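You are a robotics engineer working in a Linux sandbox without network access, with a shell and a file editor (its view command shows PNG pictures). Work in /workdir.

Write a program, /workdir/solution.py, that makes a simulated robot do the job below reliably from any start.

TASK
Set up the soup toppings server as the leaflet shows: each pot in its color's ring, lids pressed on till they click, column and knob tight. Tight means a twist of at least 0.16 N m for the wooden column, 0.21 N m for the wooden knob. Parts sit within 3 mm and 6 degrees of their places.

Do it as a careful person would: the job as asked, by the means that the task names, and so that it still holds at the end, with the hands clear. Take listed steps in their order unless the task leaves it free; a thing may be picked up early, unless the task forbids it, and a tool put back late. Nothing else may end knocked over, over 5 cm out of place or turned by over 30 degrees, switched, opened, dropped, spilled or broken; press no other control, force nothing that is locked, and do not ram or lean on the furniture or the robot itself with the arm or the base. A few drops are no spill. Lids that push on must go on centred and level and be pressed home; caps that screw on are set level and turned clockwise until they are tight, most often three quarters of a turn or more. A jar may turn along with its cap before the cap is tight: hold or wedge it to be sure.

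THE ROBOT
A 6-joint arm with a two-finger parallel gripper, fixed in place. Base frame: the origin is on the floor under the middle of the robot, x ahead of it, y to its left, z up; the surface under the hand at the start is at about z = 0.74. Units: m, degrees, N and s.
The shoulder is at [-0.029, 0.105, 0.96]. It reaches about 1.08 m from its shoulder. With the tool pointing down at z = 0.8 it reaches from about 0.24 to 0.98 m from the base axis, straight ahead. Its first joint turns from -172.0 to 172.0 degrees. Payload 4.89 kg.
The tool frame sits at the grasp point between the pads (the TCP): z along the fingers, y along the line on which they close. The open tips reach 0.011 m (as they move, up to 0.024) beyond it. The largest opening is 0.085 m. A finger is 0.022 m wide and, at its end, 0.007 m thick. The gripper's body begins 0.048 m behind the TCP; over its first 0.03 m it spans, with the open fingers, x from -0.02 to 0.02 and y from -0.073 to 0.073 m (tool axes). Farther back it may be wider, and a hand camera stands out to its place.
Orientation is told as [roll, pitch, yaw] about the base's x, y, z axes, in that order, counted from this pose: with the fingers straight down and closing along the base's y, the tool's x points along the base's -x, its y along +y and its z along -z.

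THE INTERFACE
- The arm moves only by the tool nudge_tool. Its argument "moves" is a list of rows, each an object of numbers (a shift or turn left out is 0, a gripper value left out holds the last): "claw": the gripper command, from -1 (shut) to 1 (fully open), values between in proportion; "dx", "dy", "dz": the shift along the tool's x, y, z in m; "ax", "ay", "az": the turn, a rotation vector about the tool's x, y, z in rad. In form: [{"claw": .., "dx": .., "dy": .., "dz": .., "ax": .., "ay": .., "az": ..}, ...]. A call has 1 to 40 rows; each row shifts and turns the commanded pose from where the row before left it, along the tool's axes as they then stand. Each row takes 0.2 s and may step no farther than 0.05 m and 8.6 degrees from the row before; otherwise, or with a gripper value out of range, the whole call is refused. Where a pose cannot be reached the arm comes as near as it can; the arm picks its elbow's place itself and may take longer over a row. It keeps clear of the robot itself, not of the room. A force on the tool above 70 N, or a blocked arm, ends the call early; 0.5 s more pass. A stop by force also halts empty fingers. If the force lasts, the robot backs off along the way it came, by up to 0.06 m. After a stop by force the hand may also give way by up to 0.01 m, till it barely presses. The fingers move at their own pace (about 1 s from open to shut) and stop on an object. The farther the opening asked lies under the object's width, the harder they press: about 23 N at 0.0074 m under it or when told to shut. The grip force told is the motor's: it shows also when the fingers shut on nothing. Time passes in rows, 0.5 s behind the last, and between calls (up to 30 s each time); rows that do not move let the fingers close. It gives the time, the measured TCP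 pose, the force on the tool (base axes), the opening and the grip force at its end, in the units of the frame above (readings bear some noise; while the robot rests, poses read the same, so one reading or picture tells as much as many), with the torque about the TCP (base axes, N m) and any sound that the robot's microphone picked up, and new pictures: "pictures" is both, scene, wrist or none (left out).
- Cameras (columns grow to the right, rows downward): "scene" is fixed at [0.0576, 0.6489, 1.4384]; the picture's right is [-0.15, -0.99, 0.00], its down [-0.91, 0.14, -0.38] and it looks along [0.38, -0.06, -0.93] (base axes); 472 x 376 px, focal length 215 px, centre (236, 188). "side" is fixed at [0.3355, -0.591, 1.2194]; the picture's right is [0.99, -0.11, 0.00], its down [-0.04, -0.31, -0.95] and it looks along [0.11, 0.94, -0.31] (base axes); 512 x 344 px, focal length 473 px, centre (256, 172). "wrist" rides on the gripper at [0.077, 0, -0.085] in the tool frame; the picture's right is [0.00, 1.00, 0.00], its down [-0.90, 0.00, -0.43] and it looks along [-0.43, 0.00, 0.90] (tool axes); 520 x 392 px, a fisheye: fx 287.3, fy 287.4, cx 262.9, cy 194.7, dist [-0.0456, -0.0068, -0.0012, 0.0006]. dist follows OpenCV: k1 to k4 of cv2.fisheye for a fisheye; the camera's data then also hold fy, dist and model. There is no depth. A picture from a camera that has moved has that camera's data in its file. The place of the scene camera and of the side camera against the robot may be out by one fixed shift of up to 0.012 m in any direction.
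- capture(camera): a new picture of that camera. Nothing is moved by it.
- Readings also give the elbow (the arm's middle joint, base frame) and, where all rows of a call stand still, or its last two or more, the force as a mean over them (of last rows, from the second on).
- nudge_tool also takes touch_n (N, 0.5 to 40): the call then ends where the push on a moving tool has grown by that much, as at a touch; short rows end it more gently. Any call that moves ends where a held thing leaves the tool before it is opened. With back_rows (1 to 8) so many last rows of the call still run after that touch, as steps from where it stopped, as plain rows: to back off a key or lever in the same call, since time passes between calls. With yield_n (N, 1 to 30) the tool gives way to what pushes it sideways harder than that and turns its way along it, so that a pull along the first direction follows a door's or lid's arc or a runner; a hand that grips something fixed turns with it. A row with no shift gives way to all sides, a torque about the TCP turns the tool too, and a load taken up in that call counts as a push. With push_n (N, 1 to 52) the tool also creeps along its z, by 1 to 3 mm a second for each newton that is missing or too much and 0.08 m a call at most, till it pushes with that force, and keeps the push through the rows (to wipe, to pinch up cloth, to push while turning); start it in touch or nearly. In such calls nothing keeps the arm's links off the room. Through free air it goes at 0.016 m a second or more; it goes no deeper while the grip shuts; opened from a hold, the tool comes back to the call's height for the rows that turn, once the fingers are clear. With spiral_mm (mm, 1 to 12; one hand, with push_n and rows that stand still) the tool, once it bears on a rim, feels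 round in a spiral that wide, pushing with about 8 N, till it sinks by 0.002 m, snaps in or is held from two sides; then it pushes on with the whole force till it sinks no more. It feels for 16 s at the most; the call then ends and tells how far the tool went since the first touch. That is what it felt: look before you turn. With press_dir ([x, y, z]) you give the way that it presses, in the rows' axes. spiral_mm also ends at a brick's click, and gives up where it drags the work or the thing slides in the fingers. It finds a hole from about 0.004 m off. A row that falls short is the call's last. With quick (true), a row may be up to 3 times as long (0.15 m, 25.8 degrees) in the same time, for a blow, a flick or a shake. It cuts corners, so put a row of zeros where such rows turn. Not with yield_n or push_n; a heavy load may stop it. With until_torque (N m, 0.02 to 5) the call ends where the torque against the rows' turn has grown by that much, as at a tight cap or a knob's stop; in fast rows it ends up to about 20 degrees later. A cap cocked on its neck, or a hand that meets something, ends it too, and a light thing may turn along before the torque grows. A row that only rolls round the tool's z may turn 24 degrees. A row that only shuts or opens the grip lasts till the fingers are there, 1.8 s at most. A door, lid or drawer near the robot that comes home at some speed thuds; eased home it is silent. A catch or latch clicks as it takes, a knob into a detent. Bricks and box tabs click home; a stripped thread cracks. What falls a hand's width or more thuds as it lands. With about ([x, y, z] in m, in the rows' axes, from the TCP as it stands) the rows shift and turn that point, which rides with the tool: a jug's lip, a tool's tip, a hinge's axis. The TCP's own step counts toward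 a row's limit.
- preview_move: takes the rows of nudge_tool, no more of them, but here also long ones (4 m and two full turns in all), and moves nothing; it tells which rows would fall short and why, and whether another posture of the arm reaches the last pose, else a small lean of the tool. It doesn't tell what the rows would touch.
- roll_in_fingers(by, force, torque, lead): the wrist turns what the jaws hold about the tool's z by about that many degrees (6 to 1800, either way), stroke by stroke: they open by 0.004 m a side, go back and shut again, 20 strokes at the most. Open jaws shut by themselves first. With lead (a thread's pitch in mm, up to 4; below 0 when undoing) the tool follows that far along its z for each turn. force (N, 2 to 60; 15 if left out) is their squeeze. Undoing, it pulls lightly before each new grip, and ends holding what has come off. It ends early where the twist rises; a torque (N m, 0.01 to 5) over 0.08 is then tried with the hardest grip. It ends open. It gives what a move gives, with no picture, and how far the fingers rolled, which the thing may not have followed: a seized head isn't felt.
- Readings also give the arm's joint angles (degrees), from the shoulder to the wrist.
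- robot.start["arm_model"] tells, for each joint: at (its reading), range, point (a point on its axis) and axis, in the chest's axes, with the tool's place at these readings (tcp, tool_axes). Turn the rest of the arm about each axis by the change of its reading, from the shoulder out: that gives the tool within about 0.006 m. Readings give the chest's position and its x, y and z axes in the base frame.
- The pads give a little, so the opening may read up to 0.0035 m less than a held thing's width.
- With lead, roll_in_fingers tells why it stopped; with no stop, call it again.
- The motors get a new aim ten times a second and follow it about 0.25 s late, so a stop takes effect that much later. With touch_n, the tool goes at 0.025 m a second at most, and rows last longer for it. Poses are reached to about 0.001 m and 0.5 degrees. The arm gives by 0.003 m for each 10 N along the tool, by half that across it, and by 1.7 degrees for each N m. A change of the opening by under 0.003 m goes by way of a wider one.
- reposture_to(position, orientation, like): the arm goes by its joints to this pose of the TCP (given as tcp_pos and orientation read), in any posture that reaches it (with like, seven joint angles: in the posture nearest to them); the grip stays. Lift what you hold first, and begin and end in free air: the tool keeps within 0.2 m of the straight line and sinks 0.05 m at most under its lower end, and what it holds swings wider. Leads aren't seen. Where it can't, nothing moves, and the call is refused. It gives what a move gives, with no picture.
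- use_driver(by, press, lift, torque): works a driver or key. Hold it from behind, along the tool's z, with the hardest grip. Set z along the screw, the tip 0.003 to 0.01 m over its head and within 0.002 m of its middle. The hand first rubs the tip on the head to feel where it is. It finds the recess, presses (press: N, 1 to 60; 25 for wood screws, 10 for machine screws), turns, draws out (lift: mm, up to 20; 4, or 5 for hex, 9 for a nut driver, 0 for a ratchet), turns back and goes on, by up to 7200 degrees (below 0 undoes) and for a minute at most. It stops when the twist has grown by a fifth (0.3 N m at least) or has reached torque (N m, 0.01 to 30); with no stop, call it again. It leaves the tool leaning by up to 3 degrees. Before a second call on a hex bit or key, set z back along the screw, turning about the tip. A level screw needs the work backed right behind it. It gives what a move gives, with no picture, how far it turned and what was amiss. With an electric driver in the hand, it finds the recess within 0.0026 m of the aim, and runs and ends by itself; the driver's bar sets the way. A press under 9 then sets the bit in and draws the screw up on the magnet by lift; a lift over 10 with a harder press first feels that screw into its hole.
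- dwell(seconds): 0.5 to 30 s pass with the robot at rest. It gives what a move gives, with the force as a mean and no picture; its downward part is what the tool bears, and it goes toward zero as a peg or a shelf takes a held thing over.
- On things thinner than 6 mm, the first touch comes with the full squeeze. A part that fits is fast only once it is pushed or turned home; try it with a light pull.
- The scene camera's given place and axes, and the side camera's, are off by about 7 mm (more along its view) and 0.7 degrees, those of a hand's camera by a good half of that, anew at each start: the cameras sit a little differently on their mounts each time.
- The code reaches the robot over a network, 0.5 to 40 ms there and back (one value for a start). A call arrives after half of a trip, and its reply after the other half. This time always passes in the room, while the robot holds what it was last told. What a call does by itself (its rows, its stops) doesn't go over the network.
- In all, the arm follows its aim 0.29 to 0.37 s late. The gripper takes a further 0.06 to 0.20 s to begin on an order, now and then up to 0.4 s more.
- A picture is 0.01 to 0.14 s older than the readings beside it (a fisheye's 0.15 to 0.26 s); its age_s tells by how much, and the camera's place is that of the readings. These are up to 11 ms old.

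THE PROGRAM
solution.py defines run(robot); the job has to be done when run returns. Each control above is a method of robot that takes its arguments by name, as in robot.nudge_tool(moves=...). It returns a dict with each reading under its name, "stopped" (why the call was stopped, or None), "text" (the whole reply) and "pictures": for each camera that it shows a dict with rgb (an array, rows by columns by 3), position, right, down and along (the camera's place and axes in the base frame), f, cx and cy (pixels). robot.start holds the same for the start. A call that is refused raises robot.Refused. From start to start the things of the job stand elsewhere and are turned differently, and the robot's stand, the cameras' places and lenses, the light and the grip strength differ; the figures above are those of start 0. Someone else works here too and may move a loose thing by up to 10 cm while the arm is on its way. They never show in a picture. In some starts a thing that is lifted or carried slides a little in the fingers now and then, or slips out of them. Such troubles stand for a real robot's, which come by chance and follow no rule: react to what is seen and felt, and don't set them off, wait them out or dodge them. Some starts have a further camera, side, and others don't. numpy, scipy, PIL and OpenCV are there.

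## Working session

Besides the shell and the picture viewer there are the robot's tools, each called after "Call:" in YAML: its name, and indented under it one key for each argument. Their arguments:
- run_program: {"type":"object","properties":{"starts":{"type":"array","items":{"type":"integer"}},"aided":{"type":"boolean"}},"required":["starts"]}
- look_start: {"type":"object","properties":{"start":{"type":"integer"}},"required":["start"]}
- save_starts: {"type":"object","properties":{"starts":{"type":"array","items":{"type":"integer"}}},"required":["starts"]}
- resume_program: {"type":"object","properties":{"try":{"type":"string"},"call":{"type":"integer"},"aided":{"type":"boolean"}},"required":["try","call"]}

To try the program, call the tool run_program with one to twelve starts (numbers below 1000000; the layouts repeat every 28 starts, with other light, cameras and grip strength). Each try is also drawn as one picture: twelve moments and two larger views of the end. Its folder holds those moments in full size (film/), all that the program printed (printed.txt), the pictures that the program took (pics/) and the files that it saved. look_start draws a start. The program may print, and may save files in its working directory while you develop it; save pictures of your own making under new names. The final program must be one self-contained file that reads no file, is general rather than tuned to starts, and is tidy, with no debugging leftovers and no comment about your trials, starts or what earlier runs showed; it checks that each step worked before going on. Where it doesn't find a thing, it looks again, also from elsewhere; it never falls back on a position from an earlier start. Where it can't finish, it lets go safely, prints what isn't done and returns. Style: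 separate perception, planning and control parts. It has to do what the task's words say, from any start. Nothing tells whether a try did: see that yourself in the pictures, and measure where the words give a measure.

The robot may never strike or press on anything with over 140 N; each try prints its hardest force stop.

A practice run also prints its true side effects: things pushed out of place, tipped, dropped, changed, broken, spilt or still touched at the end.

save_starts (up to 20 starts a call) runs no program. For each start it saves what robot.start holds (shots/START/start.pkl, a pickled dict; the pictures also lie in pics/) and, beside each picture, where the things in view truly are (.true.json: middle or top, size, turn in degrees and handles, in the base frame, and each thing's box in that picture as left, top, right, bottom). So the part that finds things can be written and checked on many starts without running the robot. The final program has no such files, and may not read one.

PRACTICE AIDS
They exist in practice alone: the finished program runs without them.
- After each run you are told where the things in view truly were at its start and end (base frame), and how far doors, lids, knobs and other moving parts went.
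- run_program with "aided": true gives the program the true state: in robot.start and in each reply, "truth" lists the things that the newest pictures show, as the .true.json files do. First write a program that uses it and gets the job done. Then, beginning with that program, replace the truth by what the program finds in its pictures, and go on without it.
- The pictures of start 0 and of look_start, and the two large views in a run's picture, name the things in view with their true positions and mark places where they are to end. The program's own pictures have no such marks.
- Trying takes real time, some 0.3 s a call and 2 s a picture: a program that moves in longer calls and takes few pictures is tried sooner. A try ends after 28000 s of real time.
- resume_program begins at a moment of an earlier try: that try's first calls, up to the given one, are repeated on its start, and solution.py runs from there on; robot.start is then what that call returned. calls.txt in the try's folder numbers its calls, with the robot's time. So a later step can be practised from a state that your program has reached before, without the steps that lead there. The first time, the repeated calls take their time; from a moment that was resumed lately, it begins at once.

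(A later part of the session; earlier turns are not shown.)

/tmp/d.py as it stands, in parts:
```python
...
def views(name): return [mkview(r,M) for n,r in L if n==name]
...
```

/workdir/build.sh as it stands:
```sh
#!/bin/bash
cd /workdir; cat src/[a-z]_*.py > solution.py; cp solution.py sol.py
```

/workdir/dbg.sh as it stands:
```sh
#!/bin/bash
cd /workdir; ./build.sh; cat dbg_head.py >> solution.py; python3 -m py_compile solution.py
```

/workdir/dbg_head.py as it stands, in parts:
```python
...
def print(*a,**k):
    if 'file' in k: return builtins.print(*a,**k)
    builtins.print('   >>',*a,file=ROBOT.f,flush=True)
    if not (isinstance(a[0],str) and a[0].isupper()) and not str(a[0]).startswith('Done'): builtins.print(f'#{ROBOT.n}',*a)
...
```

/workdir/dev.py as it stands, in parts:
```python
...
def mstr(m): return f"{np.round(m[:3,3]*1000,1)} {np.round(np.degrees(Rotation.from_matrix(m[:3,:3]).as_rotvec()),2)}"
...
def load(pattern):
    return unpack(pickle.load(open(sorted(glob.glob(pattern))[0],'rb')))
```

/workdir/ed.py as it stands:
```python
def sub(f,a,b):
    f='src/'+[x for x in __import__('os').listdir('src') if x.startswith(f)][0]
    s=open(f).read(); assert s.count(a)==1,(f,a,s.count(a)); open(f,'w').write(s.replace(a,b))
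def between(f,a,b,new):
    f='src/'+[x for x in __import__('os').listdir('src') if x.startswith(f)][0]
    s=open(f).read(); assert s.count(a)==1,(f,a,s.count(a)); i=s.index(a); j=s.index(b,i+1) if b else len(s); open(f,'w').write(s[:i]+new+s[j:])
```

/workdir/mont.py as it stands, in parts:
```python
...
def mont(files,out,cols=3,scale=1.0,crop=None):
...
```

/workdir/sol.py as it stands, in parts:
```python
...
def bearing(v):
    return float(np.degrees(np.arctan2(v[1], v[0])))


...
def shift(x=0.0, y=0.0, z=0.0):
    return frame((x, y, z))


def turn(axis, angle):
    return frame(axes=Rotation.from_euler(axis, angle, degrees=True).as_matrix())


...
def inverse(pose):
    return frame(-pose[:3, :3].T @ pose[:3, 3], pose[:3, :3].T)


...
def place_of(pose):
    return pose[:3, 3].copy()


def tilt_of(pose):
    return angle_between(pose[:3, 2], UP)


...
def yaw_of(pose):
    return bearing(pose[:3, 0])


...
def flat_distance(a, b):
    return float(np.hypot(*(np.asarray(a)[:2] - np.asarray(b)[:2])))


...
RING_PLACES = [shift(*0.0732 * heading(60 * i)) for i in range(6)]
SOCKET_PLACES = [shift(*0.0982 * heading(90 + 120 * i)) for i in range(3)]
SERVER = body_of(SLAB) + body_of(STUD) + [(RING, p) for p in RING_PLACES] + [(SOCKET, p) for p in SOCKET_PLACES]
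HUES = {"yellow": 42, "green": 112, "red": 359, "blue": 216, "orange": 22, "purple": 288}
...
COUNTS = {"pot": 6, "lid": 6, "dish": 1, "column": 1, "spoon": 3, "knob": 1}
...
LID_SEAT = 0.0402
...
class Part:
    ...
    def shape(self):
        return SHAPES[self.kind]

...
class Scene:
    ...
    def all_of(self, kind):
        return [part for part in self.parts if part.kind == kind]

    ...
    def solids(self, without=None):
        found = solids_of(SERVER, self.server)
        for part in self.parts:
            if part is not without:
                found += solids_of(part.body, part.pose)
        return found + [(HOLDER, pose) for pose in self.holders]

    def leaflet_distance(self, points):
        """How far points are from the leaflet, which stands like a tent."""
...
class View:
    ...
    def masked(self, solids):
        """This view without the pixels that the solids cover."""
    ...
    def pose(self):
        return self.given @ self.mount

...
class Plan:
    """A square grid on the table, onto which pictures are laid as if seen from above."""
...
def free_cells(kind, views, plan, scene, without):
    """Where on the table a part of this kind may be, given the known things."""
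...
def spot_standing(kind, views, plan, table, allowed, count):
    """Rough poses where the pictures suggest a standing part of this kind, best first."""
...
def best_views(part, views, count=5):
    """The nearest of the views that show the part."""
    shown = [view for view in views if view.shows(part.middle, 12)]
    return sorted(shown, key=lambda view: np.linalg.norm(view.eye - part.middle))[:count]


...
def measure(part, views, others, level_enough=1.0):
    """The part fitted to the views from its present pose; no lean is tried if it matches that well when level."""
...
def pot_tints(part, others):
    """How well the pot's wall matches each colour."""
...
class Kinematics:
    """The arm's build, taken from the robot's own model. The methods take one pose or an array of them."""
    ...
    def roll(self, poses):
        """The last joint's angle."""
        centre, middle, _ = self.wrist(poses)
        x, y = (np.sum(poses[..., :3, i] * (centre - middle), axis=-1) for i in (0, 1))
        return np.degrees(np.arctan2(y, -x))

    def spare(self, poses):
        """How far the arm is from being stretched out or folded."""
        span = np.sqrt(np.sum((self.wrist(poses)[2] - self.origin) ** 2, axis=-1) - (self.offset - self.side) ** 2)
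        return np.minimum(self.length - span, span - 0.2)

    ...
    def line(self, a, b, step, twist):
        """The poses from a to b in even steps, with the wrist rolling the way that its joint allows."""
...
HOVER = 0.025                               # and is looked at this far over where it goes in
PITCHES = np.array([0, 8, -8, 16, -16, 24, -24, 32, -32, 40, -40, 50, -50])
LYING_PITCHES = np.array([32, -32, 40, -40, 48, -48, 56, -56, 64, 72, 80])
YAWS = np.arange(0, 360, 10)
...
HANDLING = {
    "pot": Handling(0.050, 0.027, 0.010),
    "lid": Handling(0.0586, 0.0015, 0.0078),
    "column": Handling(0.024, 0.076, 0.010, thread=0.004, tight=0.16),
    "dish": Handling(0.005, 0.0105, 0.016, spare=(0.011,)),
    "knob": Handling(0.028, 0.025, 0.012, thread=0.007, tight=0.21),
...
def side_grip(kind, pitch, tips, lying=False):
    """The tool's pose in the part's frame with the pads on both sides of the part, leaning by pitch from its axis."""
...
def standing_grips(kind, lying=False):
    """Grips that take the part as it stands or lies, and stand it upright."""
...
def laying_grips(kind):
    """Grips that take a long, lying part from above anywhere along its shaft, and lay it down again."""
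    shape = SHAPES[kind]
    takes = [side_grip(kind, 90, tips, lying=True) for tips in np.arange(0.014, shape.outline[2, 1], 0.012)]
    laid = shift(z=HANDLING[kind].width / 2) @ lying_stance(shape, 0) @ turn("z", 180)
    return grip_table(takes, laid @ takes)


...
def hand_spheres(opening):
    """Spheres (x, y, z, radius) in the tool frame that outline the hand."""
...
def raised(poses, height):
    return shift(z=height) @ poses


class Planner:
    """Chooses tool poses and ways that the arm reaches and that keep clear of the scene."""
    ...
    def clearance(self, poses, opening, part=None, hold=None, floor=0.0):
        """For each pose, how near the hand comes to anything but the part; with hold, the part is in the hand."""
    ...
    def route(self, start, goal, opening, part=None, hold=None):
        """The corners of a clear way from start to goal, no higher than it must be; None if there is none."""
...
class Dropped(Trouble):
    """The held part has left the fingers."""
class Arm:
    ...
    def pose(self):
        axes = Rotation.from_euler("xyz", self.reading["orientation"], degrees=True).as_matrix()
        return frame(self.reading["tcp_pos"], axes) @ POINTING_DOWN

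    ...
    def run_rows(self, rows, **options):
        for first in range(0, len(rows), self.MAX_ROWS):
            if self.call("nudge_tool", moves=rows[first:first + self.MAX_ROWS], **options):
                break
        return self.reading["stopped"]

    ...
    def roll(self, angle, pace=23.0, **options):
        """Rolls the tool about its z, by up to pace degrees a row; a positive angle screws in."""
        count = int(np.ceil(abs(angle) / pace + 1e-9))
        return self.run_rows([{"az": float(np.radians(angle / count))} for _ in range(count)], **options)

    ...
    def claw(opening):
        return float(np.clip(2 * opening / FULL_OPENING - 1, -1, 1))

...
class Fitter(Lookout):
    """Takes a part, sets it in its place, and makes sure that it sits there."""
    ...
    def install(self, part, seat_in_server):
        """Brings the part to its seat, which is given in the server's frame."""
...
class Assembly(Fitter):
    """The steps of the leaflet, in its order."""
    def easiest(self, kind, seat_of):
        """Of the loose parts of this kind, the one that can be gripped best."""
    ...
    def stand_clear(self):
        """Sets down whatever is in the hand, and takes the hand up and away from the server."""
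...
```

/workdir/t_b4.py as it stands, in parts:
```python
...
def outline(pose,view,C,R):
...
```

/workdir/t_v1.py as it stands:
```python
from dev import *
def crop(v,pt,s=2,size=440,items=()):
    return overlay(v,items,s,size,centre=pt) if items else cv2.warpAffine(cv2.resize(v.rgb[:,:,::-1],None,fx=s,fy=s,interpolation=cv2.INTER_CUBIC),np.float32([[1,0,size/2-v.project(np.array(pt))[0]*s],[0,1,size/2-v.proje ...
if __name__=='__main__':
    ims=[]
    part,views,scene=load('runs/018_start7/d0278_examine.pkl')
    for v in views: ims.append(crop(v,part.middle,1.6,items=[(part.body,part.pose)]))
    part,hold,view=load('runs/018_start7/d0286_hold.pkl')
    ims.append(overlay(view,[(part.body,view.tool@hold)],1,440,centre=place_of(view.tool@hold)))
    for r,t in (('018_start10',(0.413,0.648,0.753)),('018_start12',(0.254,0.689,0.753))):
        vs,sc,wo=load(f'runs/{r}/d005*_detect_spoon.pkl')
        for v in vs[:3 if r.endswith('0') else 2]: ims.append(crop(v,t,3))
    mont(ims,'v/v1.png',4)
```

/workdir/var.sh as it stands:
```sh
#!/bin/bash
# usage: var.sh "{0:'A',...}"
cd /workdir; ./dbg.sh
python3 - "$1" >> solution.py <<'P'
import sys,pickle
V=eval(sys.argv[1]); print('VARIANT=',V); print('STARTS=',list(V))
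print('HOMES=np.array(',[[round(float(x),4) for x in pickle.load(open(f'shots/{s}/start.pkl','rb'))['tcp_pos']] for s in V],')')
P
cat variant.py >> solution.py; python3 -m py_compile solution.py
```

```bash
cd /workdir; python3 - <<'E'
from ed import *
sub('h_','LYING_PITCHES = np.array([32, -32, 40, -40, 48, -48, 56, -56, 64, 72, 80])','LYING_PITCHES = np.array([32, -32, 40, -40, 48, -48, 56, -56, 64, -64, 72, -72, 80])')
sub('h_','''    takes = [side_grip(kind, 90, tips, lying=True) for tips in np.arange(0.014, shape.outline[2, 1], 0.012)]
''','''    takes = [side_grip(kind, 90, tips, lying=True) @ turn("z", flip)
             for tips in np.arange(0.014, shape.outline[2, 1], 0.012) for flip in (0, 180)]
''')
E
./build.sh; python3 - < t_v9.py | grep -v "LYING\|pot\|lid"
cat > variant.py <<'E'

import os, resource
RNG=np.random.default_rng(int(time.time()*1000)%100000)
DROPS=[]
_bring=Fitter.bring_in
def _bring_in(self,seat):
    """Lets the part go on the way to the server, as a slip would."""
    if self.held.kind in DROPS:
        DROPS.remove(self.held.kind); a=self.arm; h=HANDLING[self.held.kind]
        goal=raised(self.scene.server@seat,h.entry+HOVER)@inverse(self.hold)
        corners=self.planner.route(a.pose,goal,a.opening,self.held,self.hold)
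        way=np.concatenate([a.kinematics.line(p,q,0.045,8.0)[1:] for p,q in zip([a.pose]+corners,corners)])
        far=[i for i,p in enumerate(way) if flat_distance(place_of(p@self.hold),place_of(self.scene.server))>NEAR]
        k=int(RNG.integers(0,max(far)+1)) if far and NEAR>0.1 else (max(far) if far else 0)
        rows=[]
        for i,ch in enumerate(np.linalg.inv(np.r_[[a.pose],way[:-1]])@way):
            rows.append(dict(zip(("dx","dy","dz","ax","ay","az"),map(float,np.r_[place_of(ch),Rotation.from_matrix(ch[:3,:3]).as_rotvec()]))))
        rows[max(k-1,0)]['claw']=a.claw(h.width+0.012)
        a.carrying=False
        a.run_rows(rows[:k+3])
        print('Dropped',self.held.name,k,len(rows),np.round(place_of(a.pose),3))
        raise Dropped('test')
    return _bring(self,seat)
Fitter.bring_in=_bring_in
_install=Fitter.install
def _safe(self,part,seat):
    try: _install(self,part,seat)
    except Trouble as t:
        print('Gave up:',t); self.stand_clear(); self.scene.parts.remove(part); COUNTS[part.kind]-=1; part.placed=False
Fitter.install=_safe
def _steps(self):
    global NEAR
    here=np.round(self.arm.robot.start['tcp_pos'],3)
    v=VARIANT.get(STARTS[np.argmin(np.linalg.norm(HOMES-here,axis=1))],'C')
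    NEAR=0.09 if v.endswith('!') else 0.19; v=v.strip('!')
    def ring_of(pot): return RING_PLACES[list(HUES).index(pot.colour)]
    def few_pots(n=2,lids=True):
        for _ in range(n):
            pot=self.easiest('pot',ring_of)
            self.install(pot,ring_of(pot))
            if not (pot.placed and lids): continue
            seat=inverse(self.scene.server)@raised(pot.pose,LID_SEAT)
            self.install(self.easiest('lid',lambda _:seat),seat)
    def spoons():
        for socket in SOCKET_PLACES: self.install(self.easiest("spoon", lambda _: socket), socket)
    all=_all_steps(self)
    if v=='b': DROPS.extend(['column','column','dish','knob','knob'])
    if v=='c': DROPS.extend(['spoon']*4)
    if v=='a': DROPS.extend(['pot']*4+['lid']*2)
    return dict(A=[all[0],('few',few_pots)],B=[all[0]]+all[3:6],C=[all[0],all[6]],
      a=[all[0],('few',few_pots)],b=[all[0],('few',lambda:few_pots(1,False))]+all[3:6],c=[all[0],('spoons',spoons)])[v]
_all_steps=Assembly.steps
Assembly.steps=_steps
E
./var.sh "{2:'b',5:'a',9:'a',10:'c',12:'c',14:'b'}"
```

```text
bowl 0.34 [-1.8 -3.6  0. ] -10
bowl 0.25 [-3.1 -0.9  0. ] 20
bowl 0.52 [-3.1 -2.2  0. ] -10
018_start10/d0056_detect_spoon seat cost 12.1 pitch 40 picklean 45 open 0.032 turn -0 tilt 0 0.4s
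018_start10/d0056_detect_spoon stand cost 9.9 pitch 48 picklean 36 open 0.032 turn -160 tilt 0 0.3s
018_start10/d0056_detect_spoon lay cost 0.3 pitch 90 picklean 6 open 0.032 turn -110 tilt 90 0.2s
bowl 0.46 [ 0.9 -1.8  0. ] 130
bowl 0.13 [3.6 0.  0. ] -42
bowl 0.08 [-3.1  2.2  0. ] -24
018_start12/d0058_detect_spoon seat cost 9.9 pitch 40 picklean 47 open 0.032 turn 0 tilt 0 0.3s
018_start12/d0058_detect_spoon stand cost 10.1 pitch 48 picklean 39 open 0.032 turn 60 tilt 0 0.2s
018_start12/d0058_detect_spoon lay None 0.2s
018_start14/d0109_detect_column seat None 0.0s
018_start14/d0109_detect_column stand None 0.2s
018_start14/d0109_detect_column lay cost 0.1 pitch 90 picklean 0 open 0.038 turn 80 tilt 90 0.2s
```

Call:
run_program:
  starts: [2,5,9,10,12,14]
  aided: true

```text
start 2: the program ran to its end; ended at 460 s after 237 calls; force stops 0; side effects: none; picture: runs/019_start2/film.png
truly, at the start (base frame, m): marble server middle [0.509, 0.487, 0.765], turned -144.0 degrees; cheese pot middle [0.169, 0.859, 0.764], turned 53.0 degrees; chives pot middle [0.121, 0.465, 0.764], turned 111.0 degrees; bacon pot middle [0.26, 0.711, 0.772], turned -72.0 degrees; croutons pot middle [0.088, 0.734, 0.764], turned 75.0 degrees; carrot pot middle [0.27, 0.334, 0.764], turned -73.0 degrees; onion pot middle [0.297, 0.58, 0.772], turned 19.0 degrees; topping spoon middle [0.29, 0.792, 0.806], turned -45.0 degrees; topping spoon middle [0.35, 0.732, 0.806], turned -45.0 degrees; topping spoon middle [0.41, 0.672, 0.806], turned -45.0 degrees; cracker dish middle [0.355, 0.253, 0.751], turned 21.0 degrees; pot lid middle [0.662, 0.211, 0.754], turned 143.0 degrees; pot lid middle [0.894, 0.379, 0.746], turned 99.0 degrees; pot lid middle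 [0.842, 0.11, 0.746], turned 153.0 degrees; pot lid middle [0.606, 0.116, 0.751], turned -165.0 degrees; pot lid middle [0.638, -0.001, 0.746], turned 106.0 degrees
truly, at the end (base frame, m): marble server middle [0.508, 0.486, 0.765], turned -144.0 degrees; cheese pot middle [0.169, 0.859, 0.764], turned 53.0 degrees; chives pot middle [0.515, 0.414, 0.786], turned -144.0 degrees; bacon pot middle [0.26, 0.711, 0.772], turned -72.0 degrees; croutons pot middle [0.088, 0.734, 0.764], turned 75.0 degrees; carrot pot middle [0.27, 0.334, 0.764], turned -73.0 degrees; onion pot middle [0.297, 0.58, 0.772], turned 19.0 degrees; topping spoon middle [0.29, 0.792, 0.806], turned -45.0 degrees; topping spoon middle [0.35, 0.732, 0.806], turned -45.0 degrees; topping spoon middle [0.41, 0.672, 0.806], turned -45.0 degrees; cracker dish middle [0.509, 0.487, 0.878], turned 55.0 degrees; pot lid middle [0.662, 0.211, 0.754], turned 143.0 degrees; pot lid middle [0.894, 0.379, 0.746], turned 99.0 degrees; pot lid middle [0.842, 0.11, 0.746], turned 153.0 degrees; pot lid middle [0.606, 0.116, 0.751], turned -165.0 degrees; pot lid middle [0.638, -0.001, 0.746], turned 106.0 degrees
#69 Dropped column 3 10 [0.608 0.406 0.918]
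#69 The column slipped out of the fingers; looking for it.
#93 Dropped column 3 12 [0.617 0.399 0.917]
#93 The column slipped out of the fingers; looking for it.
#197 Dropped dish 0 12 [0.372 0.202 0.938]
#197 The dish slipped out of the fingers; looking for it.
#235 Gave up: the knob cannot be gripped where it is
calls 237 pics 53 cpu 125 wall 819 mem 354

start 5: the program ran to its end; ended at 604 s after 279 calls; force stops 0; side effects: none; picture: runs/019_start5/film.png
truly, at the start (base frame, m): marble server middle [0.507, 0.477, 0.765], turned 128.0 degrees; cheese pot middle [0.354, 0.333, 0.764], turned -68.0 degrees; chives pot middle [0.234, 0.907, 0.764], turned -2.0 degrees; bacon pot middle [0.329, 0.615, 0.772], turned 56.0 degrees; croutons pot middle [0.028, 0.593, 0.764], turned 142.0 degrees; carrot pot middle [0.174, 0.815, 0.764], turned -157.0 degrees; onion pot middle [0.118, 0.754, 0.764], turned -53.0 degrees; topping spoon middle [0.29, 0.792, 0.806], turned -45.0 degrees; topping spoon middle [0.35, 0.732, 0.806], turned -45.0 degrees; topping spoon middle [0.41, 0.672, 0.806], turned -45.0 degrees; cracker dish middle [0.696, 0.35, 0.759], turned -45.0 degrees; pot lid middle [0.451, 0.217, 0.746], turned -17.0 degrees; pot lid middle [0.801, 0.093, 0.746], turned -47.0 degrees; pot lid middle [0.894, 0.169, 0.746], turned 10.0 degrees; pot lid middle [0.568, 0.245, 0.754], turned -127.0 degrees; pot lid middle [0.521, 0.123, 0.746], turned 15.0 degrees
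truly, at the end (base frame, m): marble server middle [0.507, 0.477, 0.765], turned 128.0 degrees; cheese pot middle [0.462, 0.535, 0.786], turned 128.0 degrees; chives pot middle [0.234, 0.907, 0.764], turned -2.0 degrees; bacon pot middle [0.48, 0.409, 0.786], turned 125.0 degrees; croutons pot middle [0.028, 0.593, 0.764], turned 142.0 degrees; carrot pot middle [0.174, 0.815, 0.764], turned -157.0 degrees; onion pot middle [0.118, 0.754, 0.764], turned -53.0 degrees; topping spoon middle [0.29, 0.792, 0.806], turned -45.0 degrees; topping spoon middle [0.35, 0.732, 0.806], turned -45.0 degrees; topping spoon middle [0.41, 0.672, 0.806], turned -45.0 degrees; cracker dish middle [0.696, 0.35, 0.759], turned -45.0 degrees; pot lid middle [0.451, 0.217, 0.746], turned -17.0 degrees; pot lid middle [0.801, 0.093, 0.746], turned -47.0 degrees; pot lid middle [0.462, 0.535, 0.808], turned 52.0 degrees; pot lid middle [0.48, 0.409, 0.808], turned -110.0 degrees; pot lid middle [0.521, 0.123, 0.746], turned 15.0 degrees
#45 Dropped yellow pot 0 23 [0.364 0.353 0.866]
#45 The yellow pot slipped out of the fingers; looking for it.
#69 Dropped yellow pot 0 23 [0.366 0.354 0.866]
#69 The yellow pot slipped out of the fingers; looking for it.
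#93 Dropped yellow pot 0 22 [0.379 0.356 0.865]
#93 The yellow pot slipped out of the fingers; looking for it.
#118 Dropped yellow pot 1 22 [0.376 0.366 0.865]
#118 The yellow pot slipped out of the fingers; looking for it.
#168 Dropped lid 2 18 [0.814 0.2   0.895]
#168 The lid slipped out of the fingers; looking for it.
#192 Dropped lid 4 18 [0.732 0.233 0.894]
#192 The lid slipped out of the fingers; looking for it.
calls 279 pics 79 cpu 214 wall 1043 mem 372

start 9: the program ran to its end; ended at 1037 s after 455 calls; force stops 0; side effects: none; picture: runs/019_start9/film.png
truly, at the start (base frame, m): marble server middle [0.427, 0.593, 0.765], turned -45.0 degrees; cheese pot middle [0.218, 0.857, 0.772], turned 72.0 degrees; chives pot middle [0.327, 0.74, 0.772], turned -33.0 degrees; bacon pot middle [0.253, 0.531, 0.764], turned -52.0 degrees; croutons pot middle [0.115, 0.883, 0.772], turned 62.0 degrees; carrot pot middle [0.359, 0.959, 0.764], turned 33.0 degrees; onion pot middle [0.174, 0.778, 0.772], turned 92.0 degrees; topping spoon middle [0.219, 0.933, 0.806], turned -45.0 degrees; topping spoon middle [0.279, 0.873, 0.806], turned -45.0 degrees; topping spoon middle [0.339, 0.813, 0.806], turned -45.0 degrees; cracker dish middle [0.804, 0.535, 0.751], turned -63.0 degrees; pot lid middle [0.499, 0.396, 0.754], turned 56.0 degrees; pot lid middle [0.56, 0.279, 0.754], turned 80.0 degrees; pot lid middle [0.809, 0.362, 0.751], turned 19.0 degrees; pot lid middle [0.648, 0.349, 0.754], turned -50.0 degrees; pot lid middle [0.408, 0.257, 0.746], turned 104.0 degrees
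truly, at the end (base frame, m): marble server middle [0.427, 0.593, 0.765], turned -45.0 degrees; cheese pot middle [0.218, 0.857, 0.772], turned 72.0 degrees; chives pot middle [0.327, 0.74, 0.772], turned -33.0 degrees; bacon pot middle [0.253, 0.531, 0.764], turned -52.0 degrees; croutons pot middle [0.375, 0.645, 0.786], turned -41.0 degrees; carrot pot middle [0.359, 0.959, 0.764], turned 33.0 degrees; onion pot middle [0.409, 0.522, 0.786], turned -94.0 degrees; topping spoon middle [0.219, 0.933, 0.806], turned -45.0 degrees; topping spoon middle [0.279, 0.873, 0.806], turned -45.0 degrees; topping spoon middle [0.339, 0.813, 0.806], turned -45.0 degrees; cracker dish middle [0.804, 0.535, 0.751], turned -63.0 degrees; pot lid middle [0.409, 0.522, 0.808], turned 69.0 degrees; pot lid middle [0.56, 0.279, 0.754], turned 80.0 degrees; pot lid middle [0.809, 0.362, 0.751], turned 19.0 degrees; pot lid middle [0.648, 0.349, 0.754], turned -50.0 degrees; pot lid middle [0.375, 0.645, 0.808], turned 140.0 degrees
#47 Dropped purple pot 2 20 [0.228 0.722 0.865]
#47 The purple pot slipped out of the fingers; looking for it.
#131 Dropped purple pot 4 22 [0.25  0.692 0.865]
#131 The purple pot slipped out of the fingers; looking for it.
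#195 Dropped purple pot 6 28 [0.273 0.672 0.864]
#195 The purple pot slipped out of the fingers; looking for it.
#259 Dropped purple pot 0 21 [0.264 0.682 0.864]
#259 The purple pot slipped out of the fingers; looking for it.
#347 Dropped lid 0 7 [0.478 0.428 0.856]
#347 The lid slipped out of the fingers; looking for it.
#372 Dropped lid 0 7 [0.477 0.431 0.858]
#372 The lid slipped out of the fingers; looking for it.
calls 455 pics 170 cpu 343 wall 1693 mem 445

start 10: the program ran to its end; ended at 1152 s after 420 calls; force stops 0; side effects: none; picture: runs/019_start10/film.png
truly, at the start (base frame, m): marble server middle [0.417, 0.419, 0.765], turned 52.0 degrees; cheese pot middle [0.138, 0.786, 0.764], turned -165.0 degrees; chives pot middle [0.495, 0.906, 0.764], turned -116.0 degrees; bacon pot middle [0.163, 0.53, 0.764], turned -111.0 degrees; croutons pot middle [0.327, 0.626, 0.772], turned 145.0 degrees; carrot pot middle [0.206, 0.835, 0.764], turned -145.0 degrees; onion pot middle [0.341, 0.943, 0.764], turned 154.0 degrees; topping spoon middle [0.325, 0.827, 0.806], turned -45.0 degrees; topping spoon middle [0.385, 0.767, 0.806], turned -45.0 degrees; topping spoon middle [0.445, 0.707, 0.806], turned -45.0 degrees; cracker dish middle [0.795, 0.085, 0.751], turned -146.0 degrees; pot lid middle [0.532, 0.569, 0.746], turned 174.0 degrees; pot lid middle [0.692, 0.173, 0.754], turned -127.0 degrees; pot lid middle [0.482, 0.215, 0.746], turned 124.0 degrees; pot lid middle [0.682, 0.526, 0.746], turned 127.0 degrees; pot lid middle [0.594, 0.138, 0.746], turned 155.0 degrees
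truly, at the end (base frame, m): marble server middle [0.417, 0.419, 0.765], turned 52.0 degrees; cheese pot middle [0.138, 0.786, 0.764], turned -165.0 degrees; chives pot middle [0.495, 0.906, 0.764], turned -116.0 degrees; bacon pot middle [0.163, 0.53, 0.764], turned -111.0 degrees; croutons pot middle [0.32, 0.717, 0.772], turned 142.0 degrees; carrot pot middle [0.206, 0.835, 0.764], turned -145.0 degrees; onion pot middle [0.341, 0.943, 0.764], turned 154.0 degrees; topping spoon middle [0.507, 0.455, 0.82], turned 53.0 degrees; topping spoon middle [0.366, 0.618, 0.753], turned -20.0 degrees; topping spoon middle [0.412, 0.549, 0.761], turned -151.0 degrees; cracker dish middle [0.795, 0.085, 0.751], turned -146.0 degrees; pot lid middle [0.532, 0.569, 0.746], turned 174.0 degrees; pot lid middle [0.692, 0.173, 0.754], turned -127.0 degrees; pot lid middle [0.482, 0.215, 0.746], turned 124.0 degrees; pot lid middle [0.682, 0.526, 0.746], turned 127.0 degrees; pot lid middle [0.594, 0.138, 0.746], turned 155.0 degrees
#46 Dropped spoon 5 15 [0.387 0.584 0.898]
#46 The spoon slipped out of the fingers; looking for it.
#75 Dropped spoon 2 21 [0.408 0.558 0.886]
#75 The spoon slipped out of the fingers; looking for it.
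#104 Dropped spoon 6 20 [0.376 0.541 0.885]
#104 The spoon slipped out of the fingers; looking for it.
#174 Gave up: the spoon is not to be seen
#185 Dropped spoon 9 38 [0.392 0.632 0.897]
#185 The spoon slipped out of the fingers; looking for it.
#391 Gave up: the spoon cannot be gripped where it is
calls 420 pics 142 cpu 389 wall 1788 mem 432

start 12: the program ran to its end; ended at 553 s after 189 calls; force stops 0; side effects: server spoon is still touched; picture: runs/019_start12/film.png
truly, at the start (base frame, m): marble server middle [0.356, 0.531, 0.765], turned -50.0 degrees; cheese pot middle [-0.061, 0.533, 0.764], turned 175.0 degrees; chives pot middle [0.165, 0.755, 0.772], turned 10.0 degrees; bacon pot middle [0.039, 0.58, 0.764], turned -145.0 degrees; croutons pot middle [0.12, 0.676, 0.772], turned 62.0 degrees; carrot pot middle [0.288, 0.851, 0.764], turned 64.0 degrees; onion pot middle [-0.106, 0.783, 0.764], turned -60.0 degrees; topping spoon middle [0.148, 0.863, 0.806], turned -45.0 degrees; topping spoon middle [0.209, 0.803, 0.806], turned -45.0 degrees; topping spoon middle [0.269, 0.742, 0.806], turned -45.0 degrees; cracker dish middle [0.555, 0.421, 0.759], turned -45.0 degrees; pot lid middle [0.402, 0.331, 0.754], turned -39.0 degrees; pot lid middle [0.151, 0.415, 0.746], turned -160.0 degrees; pot lid middle [0.723, 0.358, 0.751], turned -92.0 degrees; pot lid middle [0.302, 0.285, 0.746], turned -100.0 degrees; pot lid middle [0.497, 0.091, 0.746], turned -98.0 degrees
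truly, at the end (base frame, m): marble server middle [0.356, 0.531, 0.765], turned -50.0 degrees; cheese pot middle [-0.061, 0.533, 0.764], turned 175.0 degrees; chives pot middle [0.165, 0.755, 0.772], turned 10.0 degrees; bacon pot middle [0.039, 0.58, 0.764], turned -145.0 degrees; croutons pot middle [0.12, 0.676, 0.772], turned 62.0 degrees; carrot pot middle [0.288, 0.851, 0.764], turned 64.0 degrees; onion pot middle [-0.106, 0.783, 0.764], turned -60.0 degrees; topping spoon middle [0.148, 0.863, 0.806], turned -45.0 degrees; topping spoon middle [0.277, 0.694, 0.787], turned -144.0 degrees; topping spoon middle [0.269, 0.742, 0.806], turned -45.0 degrees; cracker dish middle [0.555, 0.421, 0.759], turned -45.0 degrees; pot lid middle [0.402, 0.331, 0.754], turned -39.0 degrees; pot lid middle [0.151, 0.415, 0.746], turned -160.0 degrees; pot lid middle [0.723, 0.358, 0.751], turned -92.0 degrees; pot lid middle [0.302, 0.285, 0.746], turned -100.0 degrees; pot lid middle [0.497, 0.091, 0.746], turned -98.0 degrees
#47 Dropped spoon 0 12 [0.235 0.73  0.897]
#47 The spoon slipped out of the fingers; looking for it.
#82 Dropped spoon 2 20 [0.274 0.632 0.886]
#82 The spoon slipped out of the fingers; looking for it.
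#117 Dropped spoon 2 21 [0.277 0.628 0.887]
#117 The spoon slipped out of the fingers; looking for it.
most recent call last):
  File "solution.py", line 2417, in run
    try: _run(ROBOT)
         ~~~~^^^^^^^
  File "solution.py", line 2337, in run
    step()
    ~~~~^^
  File "solution.py", line 2468, in spoons
    for socket in SOCKET_PLACES: self.install(self.easiest("spoon", lambda _: socket), socket)
                                 ~~~~~~~~~~~~^^^^^^^^^^^^^^^^^^^^^^^^^^^^^^^^^^^^^^^^^^^^^^^^^
  File "solution.py", line 2450, in _safe
    try: _install(self,part,seat)
         ~~~~~~~~^^^^^^^^^^^^^^^^
  File "solution.py", line 1914, in install
    if not self.set_in(seat_in_server @ turned):
           ~~~~~~~~~~~^^^^^^^^^^^^^^^^^^^^^^^^^
  File "solution.py", line 2086, in set_in
    if not (self.is_on_thread(self.scene.server @ seat_in_server) or self.bring_in(seat_in_server)):
                                                                     ~~~~~~~~~~~~~^^^^^^^^^^^^^^^^
  File "solution.py", line 2435, in _bring_in
    way=np.concatenate([a.kinematics.line(p,q,0.045,8.0)[1:] for p,q in zip([a.pose]+corners,corners)])
                                                                            ~~~~~~~~^~~~~~~~
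TypeError: can only concatenate list (not "NoneType") to list

calls 189 pics 66 cpu 206 wall 899 mem 373

start 14: the program ran to its end; ended at 837 s after 403 calls; force stops 0; side effects: none; picture: runs/019_start14/film.png
truly, at the start (base frame, m): marble server middle [0.453, 0.505, 0.765], turned -47.0 degrees; cheese pot middle [0.199, 0.765, 0.772], turned -148.0 degrees; chives pot middle [0.069, 0.531, 0.764], turned -147.0 degrees; bacon pot middle [0.263, 0.461, 0.764], turned 113.0 degrees; croutons pot middle [0.306, 0.717, 0.772], turned -7.0 degrees; carrot pot middle [0.046, 0.734, 0.764], turned 58.0 degrees; onion pot middle [0.274, 0.578, 0.772], turned 148.0 degrees; topping spoon middle [0.28, 0.846, 0.806], turned -45.0 degrees; topping spoon middle [0.341, 0.786, 0.806], turned -45.0 degrees; topping spoon middle [0.401, 0.726, 0.806], turned -45.0 degrees; cracker dish middle [0.804, 0.431, 0.751], turned 142.0 degrees; pot lid middle [0.525, 0.274, 0.754], turned -45.0 degrees; pot lid middle [0.764, 0.189, 0.752], turned 43.0 degrees; pot lid middle [0.576, 0.366, 0.754], turned 49.0 degrees; pot lid middle [0.817, 0.283, 0.754], turned 4.0 degrees; pot lid middle [0.607, 0.223, 0.754], turned -128.0 degrees
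truly, at the end (base frame, m): marble server middle [0.453, 0.505, 0.765], turned -48.0 degrees; cheese pot middle [0.199, 0.765, 0.772], turned -148.0 degrees; chives pot middle [0.069, 0.531, 0.764], turned -147.0 degrees; bacon pot middle [0.263, 0.461, 0.764], turned 113.0 degrees; croutons pot middle [0.306, 0.717, 0.772], turned -7.0 degrees; carrot pot middle [0.382, 0.49, 0.786], turned -50.0 degrees; onion pot middle [0.274, 0.578, 0.772], turned 148.0 degrees; topping spoon middle [0.28, 0.846, 0.806], turned -45.0 degrees; topping spoon middle [0.341, 0.786, 0.806], turned -45.0 degrees; topping spoon middle [0.401, 0.726, 0.806], turned -45.0 degrees; cracker dish middle [0.453, 0.504, 0.878], turned 162.0 degrees; pot lid middle [0.525, 0.274, 0.754], turned -45.0 degrees; pot lid middle [0.764, 0.189, 0.752], turned 43.0 degrees; pot lid middle [0.576, 0.366, 0.754], turned 49.0 degrees; pot lid middle [0.817, 0.283, 0.754], turned 4.0 degrees; pot lid middle [0.607, 0.223, 0.754], turned -128.0 degrees
#63 Dropped column 0 10 [0.666 0.36  0.917]
#63 The column slipped out of the fingers; looking for it.
#113 Dropped column 4 13 [0.268 0.611 0.919]
#113 The column slipped out of the fingers; looking for it.
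#201 Dropped dish 5 12 [0.602 0.426 0.94 ]
#201 The dish slipped out of the fingers; looking for it.
#244 Dropped knob 0 19 [0.602 0.442 0.958]
#244 The knob slipped out of the fingers; looking for it.
#268 Dropped knob 0 8 [0.6   0.442 0.956]
#268 The knob slipped out of the fingers; looking for it.
calls 403 pics 83 cpu 191 wall 1377 mem 383
```

```bash
cd /workdir; f() { grep ">>" runs/$1/trace.txt | sed 's/np.float[0-9]*//g; s/array//g; s/, dtype=float32//g; s/   >> //' | grep -v "^LYING\|^SERVER\|^HOLDS" | cut -c1-${4:-170} | sed -n $2,$3p; }; f 019_start2 6 7;  f 019_start2 44 70; echo; f 019_start9 8 50
```

```text
DETECT knob 1 ['[0.857 0.432 0.75 ] t81 m0.46']
Done: finding the parts.
GRIP dish seat cost 7.2 pitch 38 open 0.016 turn 180
HOLD dish [ 0.2 -0.8  0.3] 0.0
SEATED dish [ 0.5 -0.1  0.3] 0.76
Done: the dish.
GRIP knob seat None
GRIP knob seat None
GRIP knob stand None
GRIP knob stand None
GRIP knob lay None
GRIP knob lay None
Gave up: the knob cannot be gripped where it is
Done: the knob.

GRIP purple pot seat cost 0.1 pitch 0 open 0.064 turn 0
EXAMINE purple pot [0.1742 0.7786 0.7476] [-0.  -0.9  0.7] t0 m0.53
GRIP purple pot seat cost 0.4 pitch 0 open 0.064 turn 0
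Dropped purple pot 2 20 [0.228 0.722 0.865]
The purple pot slipped out of the fingers; looking for it.
WHERE purple pot []
WHERE purple pot []
WHERE purple pot []
WHERE purple pot ['[0.184 0.766 0.771] t0 m0.49']
EXAMINE purple pot [0.1835 0.7657 0.7473] [-0.2 -0.1  1. ] t0 m0.49
GRIP purple pot seat cost 0.4 pitch 0 open 0.064 turn -0
EXAMINE purple pot [0.1833 0.7656 0.7483] [ 0.1 -0.4  0. ] t0 m0.51
GRIP purple pot seat cost 0.4 pitch 0 open 0.064 turn -0
Dropped purple pot 4 22 [0.25  0.692 0.865]
The purple pot slipped out of the fingers; looking for it.
WHERE purple pot []
WHERE purple pot []
WHERE purple pot ['[0.211 0.736 0.772] t0 m0.53']
EXAMINE purple pot [0.2108 0.736  0.7483] [-0.5 -0.   0.1] t0 m0.47
GRIP purple pot seat cost 0.5 pitch 0 open 0.064 turn 0
EXAMINE purple pot [0.2103 0.7359 0.7483] [0.  0.1 0. ] t0 m0.50
GRIP purple pot seat cost 0.6 pitch 0 open 0.064 turn -0
Dropped purple pot 6 28 [0.273 0.672 0.864]
The purple pot slipped out of the fingers; looking for it.
WHERE purple pot []
WHERE purple pot []
WHERE purple pot ['[0.248 0.7   0.771] t0 m0.54']
EXAMINE purple pot [0.2475 0.6997 0.7473] [-0.7  0.1  1.1] t0 m0.49
GRIP purple pot seat cost 0.4 pitch 0 open 0.064 turn -0
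EXAMINE purple pot [0.2468 0.6997 0.7483] [-0.3 -0.1 -0. ] t0 m0.49
GRIP purple pot seat cost 0.4 pitch 0 open 0.064 turn 0
Dropped purple pot 0 21 [0.264 0.682 0.864]
The purple pot slipped out of the fingers; looking for it.
WHERE purple pot []
WHERE purple pot []
WHERE purple pot ['[0.247 0.695 0.771] t0 m0.49']
EXAMINE purple pot [0.2475 0.6951 0.7469] [-1.4  0.1  1.4] t0 m0.45
GRIP purple pot seat cost 0.4 pitch 0 open 0.064 turn 0
EXAMINE purple pot [0.2461 0.6952 0.7483] [-0.   0.2 -0. ] t0 m0.49
GRIP purple pot seat cost 0.4 pitch 0 open 0.064 turn 0
HOLD purple pot [0. 0. 0.] 0.0
SEATED purple pot [ 0.2  0.  -1.1] 0.46
GRIP lid seat cost 2.6 pitch 0 open 0.073 turn 60
```

```bash
cd /workdir; cat > pr.sh <<'E'
#!/bin/bash
# pr.sh run_start from to [width] : printed lines with call numbers
awk '/^#/{n=substr($1,2)+0} />>/&&n>='$2'&&n<='$3'{print n, $0}' runs/$1/trace.txt | sed 's/np.float[0-9]*//g; s/array//g; s/, dtype=float32//g; s/   >> //; s/  */ /g' | grep -v " LYING\| SERVER\| HOLDS" | cut -c1-${4:-170}
E
chmod +x pr.sh; ./pr.sh 019_start10 40 420 150
```

```text
46 Dropped spoon 5 15 [0.387 0.584 0.898]
46 The spoon slipped out of the fingers; looking for it.
56 WHERE spoon ['[0.423 0.589 0.749] t96 m0.47']
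62 EXAMINE spoon [0.4203 0.6465 0.7543] [-2. -1. 1.4] t96 m0.39
62 INBOWL 0.45 [-0.7 1.3 0. ]
62 GRIP spoon seat cost 12.1 pitch 48 open 0.032 turn 0
68 EXAMINE spoon [0.4182 0.6469 0.7559] [-0. -1.3 -0.9] t96 m0.40
68 INBOWL 0.43 [-0.7 1.3 0. ]
68 GRIP spoon seat cost 12.1 pitch 48 open 0.032 turn 0
75 Dropped spoon 2 21 [0.408 0.558 0.886]
75 The spoon slipped out of the fingers; looking for it.
85 WHERE spoon ['[0.41 0.587 0.755] t83 m0.46', '[0.405 0.635 0.749] t95 m0.37']
91 EXAMINE spoon [0.4043 0.6442 0.7476] [ 1.5 -1.1 4.9] t85 m0.33
91 INBOWL 0.62 [-1.3 1.3 0. ]
91 GRIP spoon seat cost 9.4 pitch 48 open 0.032 turn 0
97 EXAMINE spoon [0.4056 0.6446 0.7524] [-0.1 -1.5 -0.5] t85 m0.33
97 INBOWL 0.63 [-0.7 2. 0. ]
97 GRIP spoon seat cost 9.4 pitch 48 open 0.032 turn -0
104 Dropped spoon 6 20 [0.376 0.541 0.885]
104 The spoon slipped out of the fingers; looking for it.
114 WHERE spoon []
134 WHERE spoon []
154 WHERE spoon []
174 WHERE spoon []
174 Gave up: the spoon is not to be seen
175 GRIP spoon seat cost 0.5 pitch 0 open 0.032 turn 0
179 EXAMINE spoon [0.3857 0.7674 0.7474] [-0.4 -0.1 0.7] t0 m0.48
179 INBOWL 0.65 [-0.6 0.3 0. ]
179 GRIP spoon seat cost 0.9 pitch 0 open 0.032 turn 0
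185 Dropped spoon 9 38 [0.392 0.632 0.897]
185 The spoon slipped out of the fingers; looking for it.
195 WHERE spoon ['[0.369 0.618 0.751] t86 m0.47']
201 EXAMINE spoon [0.382 0.6741 0.7472] [ 0.4 -2.4 4.7] t90 m0.51
201 INBOWL 0.57 [0. 1.3 0. ]
201 GRIP spoon seat None
201 GRIP spoon seat None
201 GRIP spoon stand None
201 GRIP spoon stand None
201 GRIP spoon lay cost 0.1 pitch 90 open 0.032 turn -10
207 EXAMINE spoon [0.3826 0.673 0.7519] [-0.2 -1.3 0.1] t90 m0.53
207 INBOWL 0.6 [0. 1.3 0. ]
207 GRIP spoon lay cost 0.1 pitch 90 open 0.032 turn -10
231 WHERE spoon ['[0.368 0.617 0.747] t93 m0.57']
237 EXAMINE spoon [0.3779 0.6734 0.7494] [-0. -1.9 3. ] t96 m0.60
237 INBOWL 0.44 [0.7 1.3 0. ]
237 GRIP spoon seat None
237 GRIP spoon seat None
237 GRIP spoon stand None
237 GRIP spoon stand None
237 GRIP spoon lay cost 3.5 pitch 90 open 0.032 turn 160
243 EXAMINE spoon [0.3782 0.6728 0.7525] [-0.1 -1.5 -0.4] t90 m0.52
243 INBOWL 0.58 [0. 0.7 0. ]
243 GRIP spoon lay cost 1.1 pitch 90 open 0.032 turn -20
264 WHERE spoon ['[0.366 0.62 0.748] t91 m0.54']
270 EXAMINE spoon [0.3866 0.6734 0.7492] [-0.5 -1.6 2.7] t89 m0.55
270 INBOWL 0.49 [0.7 1.3 0. ]
270 GRIP spoon seat None
270 GRIP spoon seat None
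270 GRIP spoon stand None
270 GRIP spoon stand None
270 GRIP spoon lay cost 0.1 pitch 90 open 0.032 turn -20
276 EXAMINE spoon [0.3867 0.6732 0.7519] [-0.4 -1.4 0. ] t90 m0.58
276 INBOWL 0.53 [0.7 0.7 0. ]
276 GRIP spoon lay cost 0.1 pitch 90 open 0.032 turn -20
305 WHERE spoon ['[0.365 0.621 0.748] t92 m0.54']
311 EXAMINE spoon [0.3854 0.6746 0.75 ] [-0.2 -1.2 2.1] t90 m0.57
311 INBOWL 0.59 [-0.7 0.7 0. ]
311 GRIP spoon seat None
311 GRIP spoon seat None
311 GRIP spoon stand None
311 GRIP spoon stand None
311 GRIP spoon lay cost 0.1 pitch 90 open 0.032 turn -20
317 EXAMINE spoon [0.3854 0.6738 0.7521] [ 0. -0.4 -0.1] t90 m0.54
317 INBOWL 0.61 [0. 0.7 0. ]
317 GRIP spoon lay cost 0.1 pitch 90 open 0.032 turn -20
346 WHERE spoon ['[0.365 0.62 0.748] t92 m0.53']
352 EXAMINE spoon [0.3853 0.6741 0.7497] [-0.2 -1.5 2.2] t90 m0.57
352 INBOWL 0.6 [0. 0.7 0. ]
352 GRIP spoon seat None
352 GRIP spoon seat None
352 GRIP spoon stand None
352 GRIP spoon stand None
352 GRIP spoon lay cost 0.1 pitch 90 open 0.032 turn -20
358 EXAMINE spoon [0.3853 0.6732 0.7519] [-0.1 -0.7 0. ] t90 m0.55
358 INBOWL 0.6 [0. 0.7 0. ]
358 GRIP spoon lay cost 0.1 pitch 90 open 0.032 turn -20
385 WHERE spoon ['[0.366 0.619 0.748] t92 m0.55']
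391 EXAMINE spoon [0.3861 0.6728 0.7498] [-0.2 -1.3 2.1] t90 m0.55
391 INBOWL 0.6 [-0.7 0.7 0. ]
391 Gave up: the spoon cannot be gripped where it is
392 GRIP spoon seat cost 0.5 pitch 0 open 0.032 turn 0
396 EXAMINE spoon [0.3254 0.8275 0.7482] [-0.3 -0.2 -0.1] t0 m0.49
396 INBOWL 0.67 [-0.3 0. 0. ]
396 GRIP spoon seat cost 0.9 pitch 0 open 0.032 turn 0
419 BOWL 0 0.4 [-1.8 -0.3 0. ]
419 Done: spoons.
```

```bash
cd /workdir; cat > t_v11.py <<'E'
from t_v1 import *
st=pickle.load(open('shots/2/start.pkl','rb')); kin=Kinematics(st)
vs,sc,i,c,tr=load(sorted(glob.glob('runs/019_start2/d*_where_dish.pkl'))[0])
part=sc.all_of('knob')[0]; print(mstr(part.pose),bearing(part.pose[:3,2]),tilt_of(part.pose),part.lowest,sc.table,[ (p.kind,np.round(p.middle,3)) for p in sc.parts if flat_distance(p.middle,part.middle)<.14], [place_of(c) for c in sc.clearings])
print('leaflet',sc.leaflet_distance(part.middle), place_of(sc.leaflet),yaw_of(sc.leaflet))
pl=Planner(kin,sc); h=HANDLING['knob']
tools,leaves=standing_grips('knob',True); picks=part.pose@tools
hand=hand_spheres(round(h.width+h.spare[-1],3))
us=(picks[..., 2, :3] @ hand[:, :3].T).min(axis=-1) + picks[..., 2, 3] > part.lowest
for k,p in enumerate(LYING_PITCHES):
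    j=np.argmin(picks[k,:,2,2]); t=picks[k,j]
    print(p,YAWS[j],us[k,j],'spare',round(kin.spare(t),3),'roll',round(kin.roll(t)),'clear',pl.clearance([t],h.width+.007,part).round(4))
v0,s0,_=load('runs/019_start2/d*_detect_pot.pkl')
ims=[crop(v,part.middle,4,items=[(part.body,part.pose)]) for v in best_views(part,v0,4)]
for f in sorted(glob.glob('runs/019_start9/d*_where_pot.pkl'))[:3]:
    vs,sc,i,c,tr=load(f); part=sc.parts[i]; plan=Plan(c,0.28 if len(vs)<=4 else .72)
    t=np.array([0.184,0.766,0.748]); al=free_cells('pot',vs,plan,sc,part); oth=sc.solids(part)
    cell=np.unravel_index(np.argmin(np.linalg.norm(plan.xy-t[:2],axis=2)),al.shape)
    ps=spot_standing('pot',[v.masked(oth) for v in vs],plan,sc.table,al,12)
    print(al[cell],[np.round(place_of(p)[:2],3) for p in ps])
    g=Part('pot',shift(*t)); g=measure(g,best_views(g,vs),oth); print(g.match,pot_tints(g,oth))
    if len(ims)<8: ims+=[crop(v,g.middle,2.5,items=[(g.body,g.pose)]) for v in g.views[:4]]
mont(ims,'v/v1.png',4)
E
python3 - < t_v11.py | sed 's/np.float[0-9]*//g; s/array//g; s/, dtype=float32//g'
```

```text
[856.9 431.7 749.6] [ 63.91  61.59 -75.03] -92.1191480072676 80.84775737049748 0.7401175384244764 0.7401175384244764 [('lid', ([0.894, 0.379, 0.746])), ('knob', ([0.856, 0.409, 0.753]))] [([0.1214, 0.465 , 0.7401]), ([0.3545, 0.2527, 0.7401])]
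leaflet 0.10482681220958714 [0.608  0.6071 0.7401] 43.97740057069693
32 180 True spare 0.11 roll -79 clear [0.]
-32 0 True spare 0.11 roll 101 clear [0.]
40 180 True spare 0.103 roll -78 clear [0.]
-40 0 True spare 0.103 roll 102 clear [0.]
48 180 True spare 0.093 roll -76 clear [0.]
-48 0 True spare 0.093 roll 104 clear [0.]
56 180 True spare 0.08 roll -75 clear [0.]
-56 0 True spare 0.08 roll 105 clear [0.]
64 180 True spare 0.066 roll -73 clear [0.]
-64 0 True spare 0.066 roll 107 clear [0.]
72 180 True spare 0.049 roll -72 clear [0.]
-72 0 True spare 0.049 roll 108 clear [0.]
80 180 True spare 0.031 roll -69 clear [0.]
True [([0.183, 0.766]), ([-0.053,  0.536]), ([0.003, 0.466]), ([0.333, 0.924]), ([-0.022,  0.519]), ([0.201, 0.831])]
0.5105151546432384 {'yellow': (0.02171368568121413), 'green': (0.002431869508587363), 'red': (0.6986591968740461), 'blue': (2.8385357421076765e-05), 'orange': (0.20713500192997963), 'purple': (0.07035163200581898)}
True [([0.184, 0.764]), ([0.329, 0.072]), ([0.151, 0.297]), ([0.024, 0.324]), ([ 0.521, -0.086]), ([0.251, 0.204]), ([-0.081,  0.147]), ([0.419, 0.017]), ([0.164, 0.267]), ([ 0.549, -0.116]), ([ 0.481, -0.048]), ([ 0.456, -0.023])]
0.44833039369162636 {'yellow': (0.003857178385741973), 'green': (0.0010089155790243803), 'red': (0.6535231031466192), 'blue': (8.048064735933227e-05), 'orange': (0.09324201105320672), 'purple': (0.11754922178389798)}
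True [([0.184, 0.764]), ([-0.066,  0.307]), ([-0.171,  0.347]), ([-0.239,  0.417]), ([-0.279,  0.572]), ([0.351, 0.094]), ([0.154, 0.762]), ([ 0.581, -0.098]), ([-0.194,  0.367]), ([0.256, 0.199]), ([0.521, 0.514]), ([0.134, 0.292])]
0.496229149800086 {'yellow': (0.006766285634174429), 'green': (0.0012198138488919029), 'red': (0.5710157640666523), 'blue': (0.00012254177764401037), 'orange': (0.11713667206361357), 'purple': (0.1346649682727806)}
```

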